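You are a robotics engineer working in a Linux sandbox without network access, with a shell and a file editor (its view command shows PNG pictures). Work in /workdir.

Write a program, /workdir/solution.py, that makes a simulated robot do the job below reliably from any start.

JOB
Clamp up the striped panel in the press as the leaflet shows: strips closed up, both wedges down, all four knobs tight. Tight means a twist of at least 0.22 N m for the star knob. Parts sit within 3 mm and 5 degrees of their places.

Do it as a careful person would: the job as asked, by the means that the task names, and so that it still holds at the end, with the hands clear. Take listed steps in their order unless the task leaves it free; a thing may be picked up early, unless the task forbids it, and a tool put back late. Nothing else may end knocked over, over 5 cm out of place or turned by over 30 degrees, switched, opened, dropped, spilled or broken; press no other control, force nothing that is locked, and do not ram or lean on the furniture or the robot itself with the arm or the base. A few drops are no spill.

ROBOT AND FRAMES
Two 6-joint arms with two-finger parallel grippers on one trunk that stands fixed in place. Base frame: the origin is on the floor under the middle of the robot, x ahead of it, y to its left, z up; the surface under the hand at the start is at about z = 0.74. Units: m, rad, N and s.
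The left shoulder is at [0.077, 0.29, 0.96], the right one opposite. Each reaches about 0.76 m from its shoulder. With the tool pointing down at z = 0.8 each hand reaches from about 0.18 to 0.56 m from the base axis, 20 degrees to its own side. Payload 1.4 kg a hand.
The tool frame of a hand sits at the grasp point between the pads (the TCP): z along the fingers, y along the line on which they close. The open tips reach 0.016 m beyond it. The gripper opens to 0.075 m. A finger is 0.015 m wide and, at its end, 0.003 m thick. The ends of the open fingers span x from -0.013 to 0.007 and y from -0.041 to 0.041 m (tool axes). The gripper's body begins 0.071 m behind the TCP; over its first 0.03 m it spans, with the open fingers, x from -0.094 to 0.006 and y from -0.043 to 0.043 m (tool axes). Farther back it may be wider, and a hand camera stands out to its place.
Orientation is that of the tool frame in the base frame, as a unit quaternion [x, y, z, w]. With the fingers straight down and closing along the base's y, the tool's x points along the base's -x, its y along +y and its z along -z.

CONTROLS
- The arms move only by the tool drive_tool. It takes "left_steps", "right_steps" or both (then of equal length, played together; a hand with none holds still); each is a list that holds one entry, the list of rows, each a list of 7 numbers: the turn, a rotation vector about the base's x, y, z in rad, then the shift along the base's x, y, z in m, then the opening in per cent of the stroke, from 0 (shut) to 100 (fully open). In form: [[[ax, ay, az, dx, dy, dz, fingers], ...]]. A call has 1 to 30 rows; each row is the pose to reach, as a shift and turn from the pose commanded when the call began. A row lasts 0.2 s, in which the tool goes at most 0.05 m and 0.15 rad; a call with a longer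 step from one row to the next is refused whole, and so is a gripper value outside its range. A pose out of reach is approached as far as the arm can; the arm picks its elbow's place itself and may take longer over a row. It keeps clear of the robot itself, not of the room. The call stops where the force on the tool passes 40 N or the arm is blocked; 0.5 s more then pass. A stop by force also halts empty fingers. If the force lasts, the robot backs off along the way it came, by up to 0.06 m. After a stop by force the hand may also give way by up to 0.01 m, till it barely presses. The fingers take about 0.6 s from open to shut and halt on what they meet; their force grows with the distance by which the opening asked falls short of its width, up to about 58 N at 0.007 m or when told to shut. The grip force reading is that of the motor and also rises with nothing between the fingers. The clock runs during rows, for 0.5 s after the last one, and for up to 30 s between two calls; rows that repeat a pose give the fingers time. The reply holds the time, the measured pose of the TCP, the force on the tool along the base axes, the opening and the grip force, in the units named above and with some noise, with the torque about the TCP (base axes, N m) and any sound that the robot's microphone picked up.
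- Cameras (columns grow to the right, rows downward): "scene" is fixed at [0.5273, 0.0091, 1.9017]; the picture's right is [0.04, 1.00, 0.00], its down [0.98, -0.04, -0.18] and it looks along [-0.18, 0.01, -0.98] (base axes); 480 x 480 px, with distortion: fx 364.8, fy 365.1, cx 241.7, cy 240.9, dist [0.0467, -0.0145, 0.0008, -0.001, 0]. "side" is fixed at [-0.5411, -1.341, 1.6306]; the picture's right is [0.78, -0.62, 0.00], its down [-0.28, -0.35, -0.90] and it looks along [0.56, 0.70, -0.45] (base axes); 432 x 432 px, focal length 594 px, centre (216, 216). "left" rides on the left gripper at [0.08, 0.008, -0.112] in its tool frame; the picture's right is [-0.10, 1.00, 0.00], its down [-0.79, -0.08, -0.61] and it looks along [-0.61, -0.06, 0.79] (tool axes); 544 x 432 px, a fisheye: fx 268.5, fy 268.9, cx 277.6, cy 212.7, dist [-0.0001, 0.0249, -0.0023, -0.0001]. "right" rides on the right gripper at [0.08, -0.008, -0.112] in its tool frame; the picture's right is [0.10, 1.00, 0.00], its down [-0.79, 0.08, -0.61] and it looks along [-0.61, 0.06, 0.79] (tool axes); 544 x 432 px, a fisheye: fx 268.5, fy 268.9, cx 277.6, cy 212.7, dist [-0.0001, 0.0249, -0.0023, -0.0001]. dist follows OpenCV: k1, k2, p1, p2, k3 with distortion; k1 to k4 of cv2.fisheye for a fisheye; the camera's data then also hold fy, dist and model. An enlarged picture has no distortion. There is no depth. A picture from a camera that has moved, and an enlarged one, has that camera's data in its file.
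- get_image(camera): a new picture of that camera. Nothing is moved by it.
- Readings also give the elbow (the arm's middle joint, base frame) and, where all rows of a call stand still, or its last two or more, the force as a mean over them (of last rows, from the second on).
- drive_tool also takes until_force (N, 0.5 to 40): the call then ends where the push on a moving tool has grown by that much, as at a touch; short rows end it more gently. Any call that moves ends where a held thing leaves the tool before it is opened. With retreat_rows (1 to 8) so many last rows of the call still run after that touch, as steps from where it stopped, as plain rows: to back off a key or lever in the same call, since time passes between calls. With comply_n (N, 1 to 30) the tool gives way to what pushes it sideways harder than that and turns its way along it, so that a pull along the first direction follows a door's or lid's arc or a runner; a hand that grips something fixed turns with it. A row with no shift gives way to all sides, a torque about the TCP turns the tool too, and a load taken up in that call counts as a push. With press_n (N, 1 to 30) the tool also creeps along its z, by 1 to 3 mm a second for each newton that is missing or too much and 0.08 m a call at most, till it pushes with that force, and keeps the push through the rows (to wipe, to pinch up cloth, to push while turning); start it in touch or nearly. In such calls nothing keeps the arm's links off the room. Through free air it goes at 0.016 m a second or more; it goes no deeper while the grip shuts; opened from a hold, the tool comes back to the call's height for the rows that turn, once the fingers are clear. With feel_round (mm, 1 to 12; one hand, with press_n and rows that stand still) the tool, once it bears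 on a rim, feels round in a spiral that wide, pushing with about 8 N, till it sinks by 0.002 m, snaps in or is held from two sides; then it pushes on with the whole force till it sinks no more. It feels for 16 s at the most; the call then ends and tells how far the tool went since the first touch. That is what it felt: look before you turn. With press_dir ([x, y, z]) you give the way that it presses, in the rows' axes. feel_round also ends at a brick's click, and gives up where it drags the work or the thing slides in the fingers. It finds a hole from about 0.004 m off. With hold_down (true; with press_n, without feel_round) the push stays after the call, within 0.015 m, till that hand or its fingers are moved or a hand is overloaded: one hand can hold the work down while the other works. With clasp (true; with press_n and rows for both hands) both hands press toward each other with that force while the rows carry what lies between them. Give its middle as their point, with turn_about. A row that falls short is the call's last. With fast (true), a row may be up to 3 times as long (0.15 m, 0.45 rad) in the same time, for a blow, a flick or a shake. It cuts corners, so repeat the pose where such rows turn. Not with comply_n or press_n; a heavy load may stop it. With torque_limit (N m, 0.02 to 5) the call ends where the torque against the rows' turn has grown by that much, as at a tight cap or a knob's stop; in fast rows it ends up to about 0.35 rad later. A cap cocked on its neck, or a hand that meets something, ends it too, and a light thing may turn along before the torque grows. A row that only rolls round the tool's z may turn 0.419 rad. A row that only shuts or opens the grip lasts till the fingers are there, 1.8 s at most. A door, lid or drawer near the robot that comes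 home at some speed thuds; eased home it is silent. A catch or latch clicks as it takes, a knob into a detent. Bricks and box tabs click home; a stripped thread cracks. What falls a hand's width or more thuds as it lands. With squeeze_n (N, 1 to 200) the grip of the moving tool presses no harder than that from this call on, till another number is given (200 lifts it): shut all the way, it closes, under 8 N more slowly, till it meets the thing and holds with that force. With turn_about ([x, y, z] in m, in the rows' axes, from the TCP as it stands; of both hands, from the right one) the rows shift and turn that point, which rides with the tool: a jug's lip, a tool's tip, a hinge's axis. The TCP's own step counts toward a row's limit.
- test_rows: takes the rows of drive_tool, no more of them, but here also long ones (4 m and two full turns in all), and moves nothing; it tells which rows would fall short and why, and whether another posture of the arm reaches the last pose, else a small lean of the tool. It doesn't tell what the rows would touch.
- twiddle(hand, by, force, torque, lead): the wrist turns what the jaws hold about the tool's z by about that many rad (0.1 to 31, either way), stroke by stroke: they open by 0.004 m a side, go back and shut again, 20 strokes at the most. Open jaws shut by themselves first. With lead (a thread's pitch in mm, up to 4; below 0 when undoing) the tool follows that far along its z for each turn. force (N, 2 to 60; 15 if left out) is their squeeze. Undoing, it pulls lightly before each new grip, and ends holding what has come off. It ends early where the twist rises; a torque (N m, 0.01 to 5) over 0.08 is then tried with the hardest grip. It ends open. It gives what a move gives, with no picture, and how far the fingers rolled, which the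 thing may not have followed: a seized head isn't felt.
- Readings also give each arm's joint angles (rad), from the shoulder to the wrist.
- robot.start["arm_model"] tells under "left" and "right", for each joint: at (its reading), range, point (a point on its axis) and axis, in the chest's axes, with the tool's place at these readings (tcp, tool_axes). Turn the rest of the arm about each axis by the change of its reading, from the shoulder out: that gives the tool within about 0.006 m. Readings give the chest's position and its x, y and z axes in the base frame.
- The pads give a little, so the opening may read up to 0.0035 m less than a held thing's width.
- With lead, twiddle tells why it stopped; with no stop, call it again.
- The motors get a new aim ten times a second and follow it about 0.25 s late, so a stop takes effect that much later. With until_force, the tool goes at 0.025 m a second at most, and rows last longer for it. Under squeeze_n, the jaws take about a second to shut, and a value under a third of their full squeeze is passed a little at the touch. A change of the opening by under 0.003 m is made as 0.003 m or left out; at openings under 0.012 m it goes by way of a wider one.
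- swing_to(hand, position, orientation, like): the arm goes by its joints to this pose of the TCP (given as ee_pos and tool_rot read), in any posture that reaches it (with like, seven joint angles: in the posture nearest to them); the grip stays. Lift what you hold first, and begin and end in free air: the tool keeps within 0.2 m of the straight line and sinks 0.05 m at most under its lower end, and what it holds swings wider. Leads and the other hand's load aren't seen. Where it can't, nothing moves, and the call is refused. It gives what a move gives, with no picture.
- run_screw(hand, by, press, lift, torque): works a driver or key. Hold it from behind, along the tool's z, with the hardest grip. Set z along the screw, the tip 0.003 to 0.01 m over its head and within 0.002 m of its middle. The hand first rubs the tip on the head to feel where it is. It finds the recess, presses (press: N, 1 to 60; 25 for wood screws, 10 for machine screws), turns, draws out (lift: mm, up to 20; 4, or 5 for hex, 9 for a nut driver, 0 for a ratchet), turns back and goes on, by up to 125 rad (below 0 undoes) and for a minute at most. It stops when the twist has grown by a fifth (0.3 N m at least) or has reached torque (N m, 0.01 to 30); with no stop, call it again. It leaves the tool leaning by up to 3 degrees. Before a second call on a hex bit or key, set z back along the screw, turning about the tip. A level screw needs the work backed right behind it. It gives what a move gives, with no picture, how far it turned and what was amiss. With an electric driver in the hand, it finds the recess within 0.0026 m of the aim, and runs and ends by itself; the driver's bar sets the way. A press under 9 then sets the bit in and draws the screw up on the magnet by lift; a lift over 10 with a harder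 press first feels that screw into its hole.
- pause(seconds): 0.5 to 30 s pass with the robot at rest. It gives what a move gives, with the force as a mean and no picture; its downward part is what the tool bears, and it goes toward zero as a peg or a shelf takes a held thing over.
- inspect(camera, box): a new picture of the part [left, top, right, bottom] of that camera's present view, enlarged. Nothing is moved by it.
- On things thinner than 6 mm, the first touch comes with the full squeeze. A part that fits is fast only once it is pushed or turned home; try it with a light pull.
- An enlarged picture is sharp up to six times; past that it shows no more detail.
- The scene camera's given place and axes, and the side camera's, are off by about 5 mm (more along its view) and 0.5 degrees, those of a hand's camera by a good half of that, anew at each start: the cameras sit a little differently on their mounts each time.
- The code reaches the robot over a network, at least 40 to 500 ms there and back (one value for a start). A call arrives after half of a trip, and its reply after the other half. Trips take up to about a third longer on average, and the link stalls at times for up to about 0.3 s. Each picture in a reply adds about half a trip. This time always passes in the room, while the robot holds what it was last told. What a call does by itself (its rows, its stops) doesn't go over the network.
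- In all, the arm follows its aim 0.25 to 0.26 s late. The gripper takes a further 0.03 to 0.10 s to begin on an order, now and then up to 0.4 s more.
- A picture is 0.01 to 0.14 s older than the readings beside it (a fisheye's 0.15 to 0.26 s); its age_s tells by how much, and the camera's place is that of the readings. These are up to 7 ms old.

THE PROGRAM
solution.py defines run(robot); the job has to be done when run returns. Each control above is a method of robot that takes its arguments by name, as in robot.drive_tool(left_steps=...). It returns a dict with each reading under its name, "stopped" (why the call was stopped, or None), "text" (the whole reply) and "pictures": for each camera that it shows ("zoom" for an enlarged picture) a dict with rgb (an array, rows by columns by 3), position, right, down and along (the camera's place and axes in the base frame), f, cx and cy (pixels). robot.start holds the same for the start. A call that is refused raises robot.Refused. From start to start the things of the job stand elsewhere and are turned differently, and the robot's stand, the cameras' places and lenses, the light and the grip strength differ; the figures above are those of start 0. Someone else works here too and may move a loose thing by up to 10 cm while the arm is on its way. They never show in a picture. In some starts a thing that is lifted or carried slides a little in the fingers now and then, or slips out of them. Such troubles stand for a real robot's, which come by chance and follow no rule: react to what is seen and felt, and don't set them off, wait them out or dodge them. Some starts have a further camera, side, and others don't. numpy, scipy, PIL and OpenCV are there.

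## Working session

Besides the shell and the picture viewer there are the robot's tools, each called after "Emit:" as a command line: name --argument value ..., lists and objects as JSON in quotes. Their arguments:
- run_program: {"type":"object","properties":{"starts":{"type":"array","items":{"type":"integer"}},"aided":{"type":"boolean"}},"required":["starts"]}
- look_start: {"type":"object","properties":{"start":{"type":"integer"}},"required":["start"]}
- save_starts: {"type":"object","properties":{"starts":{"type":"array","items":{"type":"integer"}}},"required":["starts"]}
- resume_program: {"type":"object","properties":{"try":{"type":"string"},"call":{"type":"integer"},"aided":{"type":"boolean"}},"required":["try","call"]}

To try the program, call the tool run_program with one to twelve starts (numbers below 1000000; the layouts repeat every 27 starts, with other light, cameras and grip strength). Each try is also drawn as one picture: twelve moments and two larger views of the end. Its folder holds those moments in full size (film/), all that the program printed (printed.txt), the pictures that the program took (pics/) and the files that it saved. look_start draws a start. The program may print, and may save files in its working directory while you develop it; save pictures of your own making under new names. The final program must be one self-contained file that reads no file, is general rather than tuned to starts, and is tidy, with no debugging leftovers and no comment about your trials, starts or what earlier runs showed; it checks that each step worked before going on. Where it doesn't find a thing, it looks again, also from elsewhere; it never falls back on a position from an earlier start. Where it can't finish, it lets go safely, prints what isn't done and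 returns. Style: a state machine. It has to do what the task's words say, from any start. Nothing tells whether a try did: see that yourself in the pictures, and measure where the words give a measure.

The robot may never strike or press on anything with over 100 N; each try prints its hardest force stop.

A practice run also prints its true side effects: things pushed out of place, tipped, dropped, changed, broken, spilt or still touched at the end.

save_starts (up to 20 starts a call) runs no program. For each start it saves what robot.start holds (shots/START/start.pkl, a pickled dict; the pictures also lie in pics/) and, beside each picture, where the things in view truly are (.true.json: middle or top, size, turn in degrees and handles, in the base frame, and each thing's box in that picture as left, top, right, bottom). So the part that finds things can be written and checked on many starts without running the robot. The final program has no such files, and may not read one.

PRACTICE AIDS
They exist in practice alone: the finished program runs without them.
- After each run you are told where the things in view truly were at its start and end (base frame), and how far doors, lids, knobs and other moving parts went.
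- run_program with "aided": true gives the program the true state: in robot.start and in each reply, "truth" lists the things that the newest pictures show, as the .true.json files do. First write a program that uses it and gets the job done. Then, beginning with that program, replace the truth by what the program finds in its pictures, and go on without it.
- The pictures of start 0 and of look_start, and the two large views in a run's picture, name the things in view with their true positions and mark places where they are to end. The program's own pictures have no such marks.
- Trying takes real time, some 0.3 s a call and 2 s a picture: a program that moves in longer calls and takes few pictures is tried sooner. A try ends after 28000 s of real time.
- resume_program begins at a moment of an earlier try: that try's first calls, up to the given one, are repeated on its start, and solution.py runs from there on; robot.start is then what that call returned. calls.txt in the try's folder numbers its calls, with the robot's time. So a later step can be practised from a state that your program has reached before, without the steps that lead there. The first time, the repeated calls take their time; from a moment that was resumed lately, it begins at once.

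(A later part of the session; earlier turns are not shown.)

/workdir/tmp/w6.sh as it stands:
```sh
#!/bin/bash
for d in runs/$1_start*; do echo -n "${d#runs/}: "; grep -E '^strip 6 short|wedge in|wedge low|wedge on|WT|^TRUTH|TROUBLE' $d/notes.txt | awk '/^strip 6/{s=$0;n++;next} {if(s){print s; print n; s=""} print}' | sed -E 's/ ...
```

Emit:
run_program --starts '[470,464,475,468,478,462,467,459]' --aided true

```text
start 470: the program ran to its end; ended at 716 s after 518 calls; force stops 0; side effects: none; picture: runs/088_start470/film.png
truly, at the start (base frame, m): wide ash strip middle [0.42, 0.4, 0.749], turned 5.0 degrees; narrow walnut strip middle [0.479, 0.49, 0.749], turned 176.0 degrees; narrow ash strip middle [0.48, -0.098, 0.749], turned 2.0 degrees; wide walnut strip middle [0.444, -0.168, 0.749], turned -1.0 degrees; narrow ash strip middle [0.457, 0.338, 0.749], turned -2.0 degrees; narrow walnut strip middle [0.473, 0.268, 0.749], turned -2.0 degrees; wide ash strip middle [0.472, 0.542, 0.749], turned -175.0 degrees; press wedge middle [0.33, -0.01, 0.763], turned -38.0 degrees; oak clamping bar middle [0.435, -0.247, 0.75], turned -88.0 degrees; press wedge middle [0.535, -0.412, 0.763], turned 163.0 degrees; oak clamping bar middle [0.484, -0.3, 0.75], turned -87.0 degrees; star knob middle [0.407, -0.36, 0.751], turned 177.0 degrees; star knob middle [0.472, -0.371, 0.751], turned 87.0 degrees; star knob middle [0.728, -0.321, 0.751], turned -49.0 degrees; star knob middle [0.804, -0.228, 0.751], turned -115.0 degrees; model divider middle [0.395, -0.523, 0.8], turned -90.0 degrees
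truly, at the end (base frame, m): wide ash strip middle [0.604, 0.079, 0.781], turned -90.0 degrees; narrow walnut strip middle [0.476, 0.08, 0.781], turned 90.0 degrees; narrow ash strip middle [0.499, 0.08, 0.781], turned 90.0 degrees; wide walnut strip middle [0.526, 0.08, 0.781], turned 90.0 degrees; narrow ash strip middle [0.553, 0.08, 0.781], turned -90.0 degrees; narrow walnut strip middle [0.576, 0.08, 0.781], turned -90.0 degrees; wide ash strip middle [0.448, 0.079, 0.781], turned 90.0 degrees; press wedge middle [0.417, 0.18, 0.788], turned -90.0 degrees; oak clamping bar middle [0.435, -0.247, 0.75], turned -88.0 degrees; press wedge middle [0.417, -0.019, 0.786], turned -90.0 degrees; oak clamping bar middle [0.484, -0.3, 0.75], turned -87.0 degrees; star knob middle [0.407, -0.36, 0.751], turned 177.0 degrees; star knob middle [0.472, -0.371, 0.751], turned 87.0 degrees; star knob middle [0.728, -0.321, 0.751], turned -49.0 degrees; star knob middle [0.804, -0.228, 0.751], turned -115.0 degrees; model divider middle [0.395, -0.523, 0.8], turned -90.0 degrees

start 464: the program ran to its end; ended at 875 s after 619 calls; force stops 0; side effects: none; picture: runs/088_start464/film.png
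truly, at the start (base frame, m): wide ash strip middle [0.42, 0.236, 0.749], turned -1.0 degrees; narrow walnut strip middle [0.445, 0.296, 0.749], turned -176.0 degrees; narrow ash strip middle [0.432, -0.259, 0.749], turned 5.0 degrees; wide walnut strip middle [0.42, -0.328, 0.749], turned -2.0 degrees; narrow ash strip middle [0.432, 0.185, 0.749], turned 0.0 degrees; narrow walnut strip middle [0.386, 0.131, 0.749], turned 5.0 degrees; wide ash strip middle [0.399, 0.391, 0.749], turned 177.0 degrees; press wedge middle [0.599, -0.292, 0.763], turned -133.0 degrees; oak clamping bar middle [0.491, -0.383, 0.75], turned -90.0 degrees; press wedge middle [0.782, -0.308, 0.763], turned 73.0 degrees; oak clamping bar middle [0.422, -0.49, 0.75], turned -79.0 degrees; star knob middle [0.253, -0.235, 0.751], turned -101.0 degrees; star knob middle [0.284, -0.411, 0.751], turned -119.0 degrees; star knob middle [0.368, -0.579, 0.751], turned 47.0 degrees; star knob middle [0.536, -0.577, 0.751], turned -14.0 degrees; model divider middle [0.345, -0.673, 0.8], turned -90.0 degrees
truly, at the end (base frame, m): wide ash strip middle [0.554, -0.069, 0.781], turned -90.0 degrees; narrow walnut strip middle [0.426, -0.069, 0.781], turned 90.0 degrees; narrow ash strip middle [0.503, -0.069, 0.781], turned 90.0 degrees; wide walnut strip middle [0.476, -0.07, 0.781], turned 90.0 degrees; narrow ash strip middle [0.449, -0.07, 0.781], turned -90.0 degrees; narrow walnut strip middle [0.526, -0.069, 0.781], turned -90.0 degrees; wide ash strip middle [0.398, -0.07, 0.781], turned 90.0 degrees; press wedge middle [0.367, -0.169, 0.786], turned -90.0 degrees; oak clamping bar middle [0.491, -0.383, 0.75], turned -90.0 degrees; press wedge middle [0.367, 0.03, 0.787], turned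 -90.0 degrees; oak clamping bar middle [0.422, -0.49, 0.75], turned -79.0 degrees; star knob middle [0.253, -0.235, 0.751], turned -101.0 degrees; star knob middle [0.284, -0.411, 0.751], turned -119.0 degrees; star knob middle [0.368, -0.579, 0.751], turned 47.0 degrees; star knob middle [0.536, -0.577, 0.751], turned -14.0 degrees; model divider middle [0.345, -0.673, 0.8], turned -90.0 degrees
recovering: a narrow walnut has been moved
recovering: no clear way for the right arm

start 475: the program ran to its end; ended at 898 s after 504 calls; force stops 0; side effects: none; picture: runs/088_start475/film.png
truly, at the start (base frame, m): wide ash strip middle [0.534, 0.247, 0.749], turned 1.0 degrees; narrow walnut strip middle [0.634, 0.324, 0.749], turned 177.0 degrees; narrow ash strip middle [0.561, -0.282, 0.749], turned -3.0 degrees; wide walnut strip middle [0.507, -0.338, 0.749], turned 1.0 degrees; narrow ash strip middle [0.508, 0.189, 0.749], turned -3.0 degrees; narrow walnut strip middle [0.623, 0.115, 0.749], turned -175.0 degrees; wide ash strip middle [0.479, 0.399, 0.749], turned -180.0 degrees; press wedge middle [0.75, -0.149, 0.763], turned 171.0 degrees; oak clamping bar middle [0.578, -0.397, 0.75], turned -91.0 degrees; press wedge middle [0.395, -0.141, 0.763], turned 83.0 degrees; oak clamping bar middle [0.551, -0.461, 0.75], turned -93.0 degrees; star knob middle [0.705, -0.594, 0.751], turned 164.0 degrees; star knob middle [0.36, -0.244, 0.751], turned 104.0 degrees; star knob middle [0.45, -0.59, 0.751], turned 45.0 degrees; star knob middle [0.619, -0.553, 0.751], turned -5.0 degrees; model divider middle [0.445, -0.673, 0.8], turned -90.0 degrees
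truly, at the end (base frame, m): wide ash strip middle [0.655, -0.07, 0.781], turned -90.0 degrees; narrow walnut strip middle [0.627, -0.07, 0.781], turned 90.0 degrees; narrow ash strip middle [0.604, -0.07, 0.781], turned 90.0 degrees; wide walnut strip middle [0.577, -0.07, 0.781], turned 90.0 degrees; narrow ash strip middle [0.55, -0.07, 0.781], turned -90.0 degrees; narrow walnut strip middle [0.527, -0.069, 0.781], turned 90.0 degrees; wide ash strip middle [0.499, -0.069, 0.781], turned 90.0 degrees; press wedge middle [0.467, 0.028, 0.784], turned -90.0 degrees; oak clamping bar middle [0.578, -0.397, 0.75], turned -91.0 degrees; press wedge middle [0.468, -0.17, 0.783], turned -90.0 degrees; oak clamping bar middle [0.551, -0.461, 0.75], turned -93.0 degrees; star knob middle [0.705, -0.594, 0.751], turned 164.0 degrees; star knob middle [0.36, -0.244, 0.751], turned 104.0 degrees; star knob middle [0.45, -0.59, 0.751], turned 45.0 degrees; star knob middle [0.619, -0.553, 0.751], turned -5.0 degrees
recovering: a narrow walnut has been moved

start 468: the program ran to its end; ended at 989 s after 572 calls; force stops 0; side effects: none; picture: runs/088_start468/film.png
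truly, at the start (base frame, m): wide ash strip middle [0.389, 0.245, 0.749], turned -3.0 degrees; narrow walnut strip middle [0.373, 0.333, 0.749], turned 9.0 degrees; narrow ash strip middle [0.514, -0.281, 0.749], turned 3.0 degrees; wide walnut strip middle [0.44, -0.335, 0.749], turned 0.0 degrees; narrow ash strip middle [0.432, 0.185, 0.749], turned 0.0 degrees; narrow walnut strip middle [0.47, 0.13, 0.749], turned -5.0 degrees; wide ash strip middle [0.454, 0.383, 0.749], turned -179.0 degrees; press wedge middle [0.662, -0.169, 0.763], turned -6.0 degrees; oak clamping bar middle [0.433, -0.391, 0.75], turned -87.0 degrees; press wedge middle [0.722, -0.435, 0.763], turned -92.0 degrees; oak clamping bar middle [0.461, -0.474, 0.75], turned -83.0 degrees; star knob middle [0.265, -0.331, 0.751], turned 111.0 degrees; star knob middle [0.683, -0.494, 0.751], turned 162.0 degrees; star knob middle [0.408, -0.585, 0.751], turned 140.0 degrees; star knob middle [0.273, -0.472, 0.751], turned 24.0 degrees; model divider middle [0.345, -0.673, 0.8], turned -90.0 degrees
truly, at the end (base frame, m): wide ash strip middle [0.554, -0.07, 0.781], turned -90.0 degrees; narrow walnut strip middle [0.526, -0.07, 0.781], turned -90.0 degrees; narrow ash strip middle [0.503, -0.07, 0.781], turned 90.0 degrees; wide walnut strip middle [0.476, -0.07, 0.781], turned 90.0 degrees; narrow ash strip middle [0.449, -0.07, 0.781], turned -90.0 degrees; narrow walnut strip middle [0.426, -0.07, 0.781], turned -90.0 degrees; wide ash strip middle [0.398, -0.07, 0.781], turned 90.0 degrees; press wedge middle [0.367, 0.031, 0.787], turned -90.0 degrees; oak clamping bar middle [0.433, -0.391, 0.75], turned -87.0 degrees; press wedge middle [0.367, -0.169, 0.787], turned -90.0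 degrees; oak clamping bar middle [0.461, -0.474, 0.75], turned -83.0 degrees; star knob middle [0.265, -0.331, 0.751], turned 111.0 degrees; star knob middle [0.683, -0.494, 0.751], turned 162.0 degrees; star knob middle [0.408, -0.585, 0.751], turned 140.0 degrees; star knob middle [0.273, -0.472, 0.751], turned 24.0 degrees; model divider middle [0.345, -0.673, 0.8], turned -90.0 degrees
recovering: a narrow ash has been moved
recovering: a strip does not close up

start 478: the program ran to its end; ended at 856 s after 455 calls; force stops 0; side effects: none; picture: runs/088_start478/film.png
truly, at the start (base frame, m): wide ash strip middle [0.448, 0.239, 0.749], turned 3.0 degrees; narrow walnut strip middle [0.633, 0.31, 0.749], turned 2.0 degrees; narrow ash strip middle [0.471, -0.25, 0.749], turned 3.0 degrees; wide walnut strip middle [0.494, -0.316, 0.749], turned -1.0 degrees; narrow ash strip middle [0.482, 0.185, 0.749], turned 0.0 degrees; narrow walnut strip middle [0.516, 0.12, 0.749], turned -2.0 degrees; wide ash strip middle [0.42, 0.389, 0.749], turned -174.0 degrees; press wedge middle [0.587, -0.563, 0.763], turned 39.0 degrees; oak clamping bar middle [0.455, -0.388, 0.75], turned -84.0 degrees; press wedge middle [0.63, -0.26, 0.763], turned 14.0 degrees; oak clamping bar middle [0.501, -0.452, 0.75], turned -88.0 degrees; star knob middle [0.429, -0.572, 0.751], turned 99.0 degrees; star knob middle [0.352, -0.583, 0.751], turned 164.0 degrees; star knob middle [0.502, -0.549, 0.751], turned 69.0 degrees; star knob middle [0.757, -0.318, 0.751], turned 64.0 degrees; model divider middle [0.395, -0.673, 0.8], turned -90.0 degrees
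truly, at the end (base frame, m): wide ash strip middle [0.605, -0.07, 0.781], turned -90.0 degrees; narrow walnut strip middle [0.477, -0.069, 0.781], turned -90.0 degrees; narrow ash strip middle [0.554, -0.069, 0.781], turned 90.0 degrees; wide walnut strip middle [0.527, -0.07, 0.781], turned 90.0 degrees; narrow ash strip middle [0.5, -0.069, 0.781], turned -90.0 degrees; narrow walnut strip middle [0.577, -0.07, 0.781], turned -90.0 degrees; wide ash strip middle [0.449, -0.069, 0.781], turned 90.0 degrees; press wedge middle [0.418, -0.168, 0.782], turned -90.0 degrees; oak clamping bar middle [0.455, -0.388, 0.75], turned -84.0 degrees; press wedge middle [0.418, 0.031, 0.781], turned -90.0 degrees; oak clamping bar middle [0.501, -0.452, 0.75], turned -88.0 degrees; star knob middle [0.429, -0.572, 0.751], turned 99.0 degrees; star knob middle [0.352, -0.583, 0.751], turned 164.0 degrees; star knob middle [0.502, -0.549, 0.751], turned 69.0 degrees; star knob middle [0.757, -0.318, 0.751], turned 64.0 degrees; model divider middle [0.395, -0.673, 0.8], turned -90.0 degrees

start 462: the program ran to its end; ended at 932 s after 575 calls; force stops 0; side effects: none; picture: runs/088_start462/film.png
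truly, at the start (base frame, m): wide ash strip middle [0.475, 0.296, 0.749], turned 0.0 degrees; narrow walnut strip middle [0.465, 0.482, 0.749], turned 175.0 degrees; narrow ash strip middle [0.489, -0.21, 0.749], turned 0.0 degrees; wide walnut strip middle [0.475, -0.271, 0.749], turned -1.0 degrees; narrow ash strip middle [0.482, 0.235, 0.749], turned 0.0 degrees; narrow walnut strip middle [0.45, 0.16, 0.749], turned -1.0 degrees; wide ash strip middle [0.475, 0.419, 0.749], turned -180.0 degrees; press wedge middle [0.706, -0.332, 0.763], turned 164.0 degrees; oak clamping bar middle [0.485, -0.336, 0.75], turned -90.0 degrees; press wedge middle [0.635, -0.465, 0.763], turned -31.0 degrees; oak clamping bar middle [0.485, -0.394, 0.75], turned -90.0 degrees; star knob middle [0.314, -0.353, 0.751], turned 82.0 degrees; star knob middle [0.422, -0.491, 0.751], turned -149.0 degrees; star knob middle [0.334, -0.455, 0.751], turned -92.0 degrees; star knob middle [0.692, -0.403, 0.751], turned -127.0 degrees
truly, at the end (base frame, m): wide ash strip middle [0.604, -0.02, 0.781], turned -90.0 degrees; narrow walnut strip middle [0.476, -0.02, 0.781], turned 90.0 degrees; narrow ash strip middle [0.553, -0.02, 0.781], turned 90.0 degrees; wide walnut strip middle [0.526, -0.02, 0.781], turned 90.0 degrees; narrow ash strip middle [0.499, -0.02, 0.781], turned -90.0 degrees; narrow walnut strip middle [0.576, -0.02, 0.781], turned -90.0 degrees; wide ash strip middle [0.448, -0.021, 0.781], turned 90.0 degrees; press wedge middle [0.417, 0.082, 0.788], turned -90.0 degrees; oak clamping bar middle [0.485, -0.336, 0.75], turned -90.0 degrees; press wedge middle [0.417, -0.12, 0.787], turned -90.0 degrees; oak clamping bar middle [0.485, -0.394, 0.75], turned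 -90.0 degrees; star knob middle [0.314, -0.353, 0.751], turned 82.0 degrees; star knob middle [0.422, -0.491, 0.751], turned -149.0 degrees; star knob middle [0.334, -0.455, 0.751], turned -92.0 degrees; star knob middle [0.692, -0.403, 0.751], turned -127.0 degrees; model divider middle [0.395, -0.623, 0.8], turned -90.0 degrees
recovering: the wide ash is not where it was expected

start 467: the program ran to its end; ended at 726 s after 546 calls; force stops 0; side effects: none; picture: runs/088_start467/film.png
truly, at the start (base frame, m): wide ash strip middle [0.387, 0.3, 0.749], turned 5.0 degrees; narrow walnut strip middle [0.389, 0.373, 0.749], turned -4.0 degrees; narrow ash strip middle [0.429, -0.205, 0.749], turned -3.0 degrees; wide walnut strip middle [0.437, -0.277, 0.749], turned 5.0 degrees; narrow ash strip middle [0.415, 0.223, 0.749], turned 2.0 degrees; narrow walnut strip middle [0.607, 0.26, 0.749], turned -83.0 degrees; wide ash strip middle [0.415, 0.435, 0.749], turned 178.0 degrees; press wedge middle [0.605, -0.432, 0.763], turned 128.0 degrees; oak clamping bar middle [0.4, -0.345, 0.75], turned -87.0 degrees; press wedge middle [0.445, -0.543, 0.763], turned 30.0 degrees; oak clamping bar middle [0.419, -0.409, 0.75], turned -87.0 degrees; star knob middle [0.42, -0.479, 0.751], turned 72.0 degrees; star knob middle [0.328, -0.545, 0.751], turned -15.0 degrees; star knob middle [0.623, -0.245, 0.751], turned -80.0 degrees; star knob middle [0.623, -0.316, 0.751], turned 174.0 degrees; model divider middle [0.345, -0.623, 0.8], turned -90.0 degrees
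truly, at the end (base frame, m): wide ash strip middle [0.554, -0.02, 0.781], turned -90.0 degrees; narrow walnut strip middle [0.526, -0.02, 0.781], turned -90.0 degrees; narrow ash strip middle [0.503, -0.019, 0.781], turned 90.0 degrees; wide walnut strip middle [0.476, -0.02, 0.781], turned 90.0 degrees; narrow ash strip middle [0.449, -0.02, 0.781], turned -90.0 degrees; narrow walnut strip middle [0.426, -0.02, 0.781], turned -90.0 degrees; wide ash strip middle [0.398, -0.02, 0.781], turned 90.0 degrees; press wedge middle [0.367, 0.081, 0.787], turned -90.0 degrees; oak clamping bar middle [0.4, -0.345, 0.75], turned -87.0 degrees; press wedge middle [0.367, -0.12, 0.786], turned -90.0 degrees; oak clamping bar middle [0.419, -0.409, 0.75], turned -87.0 degrees; star knob middle [0.42, -0.479, 0.751], turned 72.0 degrees; star knob middle [0.328, -0.545, 0.751], turned -15.0 degrees; star knob middle [0.623, -0.245, 0.751], turned -80.0 degrees; star knob middle [0.623, -0.316, 0.751], turned 174.0 degrees; model divider middle [0.345, -0.623, 0.8], turned -90.0 degrees

start 459: the program ran to its end; ended at 1188 s after 639 calls; force stops 0; side effects: none; picture: runs/088_start459/film.png
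truly, at the start (base frame, m): wide ash strip middle [0.506, 0.343, 0.749], turned 11.0 degrees; narrow walnut strip middle [0.342, 0.349, 0.749], turned -162.0 degrees; narrow ash strip middle [0.47, -0.206, 0.749], turned -1.0 degrees; wide walnut strip middle [0.393, -0.263, 0.749], turned 3.0 degrees; narrow ash strip middle [0.452, 0.236, 0.749], turned -10.0 degrees; narrow walnut strip middle [0.419, 0.16, 0.749], turned 3.0 degrees; wide ash strip middle [0.425, 0.44, 0.749], turned 179.0 degrees; press wedge middle [0.621, -0.441, 0.763], turned -93.0 degrees; oak clamping bar middle [0.467, -0.337, 0.75], turned -96.0 degrees; press wedge middle [0.311, -0.138, 0.763], turned 19.0 degrees; oak clamping bar middle [0.435, -0.394, 0.75], turned -90.0 degrees; star knob middle [0.442, -0.487, 0.751], turned -8.0 degrees; star knob middle [0.629, -0.222, 0.751], turned -93.0 degrees; star knob middle [0.327, -0.513, 0.751], turned -93.0 degrees; star knob middle [0.286, -0.456, 0.751], turned 7.0 degrees; model divider middle [0.345, -0.623, 0.8], turned -90.0 degrees
truly, at the end (base frame, m): wide ash strip middle [0.555, -0.019, 0.781], turned -90.0 degrees; narrow walnut strip middle [0.427, -0.019, 0.781], turned 90.0 degrees; narrow ash strip middle [0.504, -0.019, 0.781], turned 90.0 degrees; wide walnut strip middle [0.477, -0.019, 0.781], turned 90.0 degrees; narrow ash strip middle [0.45, -0.02, 0.781], turned -90.0 degrees; narrow walnut strip middle [0.527, -0.019, 0.781], turned -90.0 degrees; wide ash strip middle [0.399, -0.02, 0.781], turned -90.0 degrees; press wedge middle [0.367, -0.119, 0.784], turned -89.0 degrees; oak clamping bar middle [0.467, -0.337, 0.75], turned -96.0 degrees; press wedge middle [0.367, 0.078, 0.783], turned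 -90.0 degrees; oak clamping bar middle [0.435, -0.394, 0.75], turned -90.0 degrees; star knob middle [0.442, -0.487, 0.751], turned -8.0 degrees; star knob middle [0.629, -0.222, 0.751], turned -93.0 degrees; star knob middle [0.327, -0.513, 0.751], turned -93.0 degrees; star knob middle [0.286, -0.456, 0.751], turned 7.0 degrees; model divider middle [0.345, -0.623, 0.8], turned -90.0 degrees
recovering: a strip does not close up
recovering: a strip does not close up
recovering: the fingers missed the wide ash
```

```bash
cd /workdir; for d in runs/088_start*; do echo -n "${d#runs/}: "; grep -E '^strip [3456] short|TROUBLE' $d/notes.txt | sed -E 's/([0-9]\.[0-9])[0-9]+/\1/g; s/  +/ /g; s/\[ /[/g; s/ \]/]/g; s/strip (.) short ([^ ]*) slack (\[[^]]*\]).*/\1 \3/; s/TROUBLE (.*)/T \1/' | awk '{if($1!=p){printf "| s%s ",$1;p=$1}; $1=""; printf "%s",$0}'; echo; done; echo; tmp/w6.sh 088 | grep -E "478|475|459"; grep -c REGAIN runs/088*/notes.txt; grep -h REGAIN runs/088*/notes.txt | head -30
```

```text
088_start459: | s3  [10.0 9.6] [10.1 9.7]| sT  a strip does not close up| s4  [9.7 9.3] [9.1 9.2] [8. 8.6] [7.9 8.7]| s5  [8.7 8.8] [8.5 7.6] [7.7 7.2] [6.9 7.0] [6.0 6.3] [5.6 5.8] [5.3 5.5]| s6  [8.1 6.8] [7.5 6.9] [7.6 7.1] [7.7 6.6] [6.2 6.4] [6.1 5.9] [5.9 5.8] [5.6 5.7] [5.5 5.6] [5.6 5.6] [5.7 5.5] [5.4 5.3] [5.3 5.1] [5.2 4.9] [5.4 4.8] [5.4 5.0] [5.4 4.9] [5.0 4.9] [5.2 5.] [5.3 4.8] [5.3 4.9]| sT  a strip does not close up the fingers missed the wide ash| s6  [4.5 3.8] [2.5 2.9] [2.5 3.0]
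088_start462: | sT  the wide ash is not where it was expected| s3  [10.9 9.6] [11.0 9.9]| s4  [10.4 9.9] [9.5 9.5] [8.7 9.5] [8.5 9.0] [8.2 7.9] [8.3 8.1]| s5  [7.9 7.9] [7.7 7.6] [7.6 7.6] [7.5 6.8] [7.3 6.7] [5.4 6.0] [5.5 6.1]| s6  [5.5 5.5] [5.0 5.3] [4.5 2.7] [4.4 2.7] [4.5 2.6] [4.0 2.6] [3.4 2.4] [3.7 2.3]
088_start464: | sT  a narrow walnut has been moved| s3  [11.1 11.3] [11.2 11.6]| s4  [10.7 10.9] [10.5 10.4] [10.3 10.0] [9.8 8.8] [8.2 8.5] [8.4 8.5]| s5  [8.1 8.2] [7.8 7.9] [7.5 7.2] [7.0 6.4] [6.7 6.1] [5.1 5.6] [5.7 5.9]| s6  [4.6 4.1] [4.7 4.2] [4.4 3.9] [4.4 3.9] [4.7 3.4] [4.1 3.9] [3.9 3.7] [3.7 3.2] [3.7 3.4]| sT  no clear way for the right arm
088_start467: | s3  [10.0 9.3] [9.7 9.2]| s4  [9.2 9.1] [9.1 8.1] [8.7 7.8] [8.8 7.9]| s5  [8.6 7.7] [8.5 7.7] [7.9 7.5] [7.5 7.1] [7.3 7.5] [5.8 6.3] [5.2 6.2] [3.8 3.1] [3.9 3.1]| s6  [3.9 3.3] [3.6 3.2] [3.7 3.2]
088_start468: | sT  a narrow ash has been moved a strip does not close up| s3  [10.6 10.3] [10.7 10.4]| s4  [10.7 10.8] [10.7 10.8] [10.0 10.5] [9.5 9.2] [9.1 8.2] [8.0 7.8] [8.0 7.7]| s5  [7.6 7.5] [7.1 7.2] [6.5 7.1] [6.3 6.3] [6.0 5.4] [6.1 5.9]| s6  [5.8 5.5] [5.1 3.5] [5.1 3.5] [5.0 3.4] [4.4 3.3] [4.4 3.1] [3.6 2.9] [3.6 2.9]
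088_start470: | s3  [9.9 10.0] [9.8 9.7]| s4  [10.0 9.9] [9.1 9.2] [9.1 8.9] [8.4 8.2] [8.6 8.4]| s5  [8.9 8.4] [8.3 8.2] [7.5 8.2] [7.4 7.7] [6.8 6.5] [6.2 6.2] [5.6 5.7] [5.7 5.7]| s6  [4.9 4.6] [5.1 4.3] [4.7 4.1] [4.3 4.0] [4.5 3.9] [3.8 3.4] [3.2 3.4] [3.4 3.4]
088_start475: | sT  a narrow walnut has been moved| s3  [9.7 8.9] [9.8 9.4]| s4  [9.5 8.7] [9.2 8.7] [8.4 8.1] [8.4 8.2]| s5  [8.7 7.9] [8.7 7.8] [8.2 7.7] [6.9 7.1] [5.9 6.3] [4.8 5.9] [4.8 6.1]| s6  [5.7 4.2] [4.2 3.8] [2.5 3.1] [2.2 3.1]
088_start478: | s3  [9.6 8.6] [9.7 8.8]| s4  [9.6 8.6] [9.4 8.6] [8.9 8.5] [9.0 8.6]| s5  [8.9 7.9] [8.0 7.6] [7.3 7.4] [6.8 7.3] [5.7 6.5] [5.0 5.2] [5.1 5.1]| s6  [6.9 6.5] [4.3 5.0] [3.5 3.6] [3.4 3.5]

088_start459: TROUBLE a strip does not close up|s6 [5.3 4.9]|21|TROUBLE a strip does not close up|TROUBLE the fingers missed the wide ash|s6 [2.5 3.0]|24|in [-101.4 -99.3 38.2] [1.5 3.8]|on 8.2|low [-1.1 1.3 3.8] [1.5 3.8] seat 5.6 turn [1.1 3.4 -2.0]|-2.7=-1.5|in [-100.7 98.6 40.7] [0.7 3.2]|low [0.4 -1.5 0.1] [0.7 3.2] seat 16.3 turn [-8.6 -0.4 4.1]|-3.5=-2.5|T we[-98,-99,44] we[-98,98,43]|
088_start475: TROUBLE a narrow walnut has been moved|s6 [2.2 3.1]|4|in [-101.0 -100.2 39.6] [1.6 3.2]|on 9.3|low [-0.5 -0.7 3.4] [1.6 3.2] seat 5.9 turn [-3.6 14.7 -5.2]|-1.2=-0.5|-3.0=-2.5|in [-101. 99.4 41.9] [1.0 1.5]|on 11.9|low [-0.0 -1.5 3.9] [1.0 1.5] seat 5.6 turn [-6.1 5.2 -1.4]|-2.9=-1.5|T we[-97,-100,43] we[-98,98,44]|
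088_start478: s6 [3.4 3.5]|4|in [-100.9 -99.8 39.1] [2.6 3.5]|low [-0.3 0.3 2.0] [2.6 3.5] seat 12.7 turn [3.2 12.4 -3.1]|-1.8=-1.5|-3.8=-3.5|in [-100.7 100.8 39.4] [0.8 0.3]|on 10.0|low [-0.5 1.0 3.7] [0.8 0.3] seat 5.1 turn [5. 23.7 2.3]|-4.9=-4.5|T we[-97,-98,42] we[-97,101,41]|
runs/088_start459/notes.txt:0
runs/088_start462/notes.txt:0
runs/088_start464/notes.txt:0
runs/088_start467/notes.txt:0
runs/088_start468/notes.txt:0
runs/088_start470/notes.txt:1
runs/088_start475/notes.txt:5
runs/088_start478/notes.txt:0
  REGAIN 0.6492 -> 0.6734 [ 0.41 -1.18 -0.32  1.94  0.91  2.17]
  REGAIN 0.5752 -> 0.6844 [ 0.32  1.16 -0.51 -0.2   0.3   0.43]
  REGAIN 0.6049 -> 0.7466 [ 0.52 -0.6   0.7   4.8   5.04  0.85]
  REGAIN 0.638 -> 0.7787 [ 0.96  0.22  0.79  2.44 10.55  1.14]
  REGAIN 0.6326 -> 0.8462 [ 0.56  0.86 -0.13 -1.48 -1.17  1.52]
  REGAIN 0.5986 -> 0.7553 [ 0.23 -0.61 -1.66 10.41 -0.76 -5.39]
```

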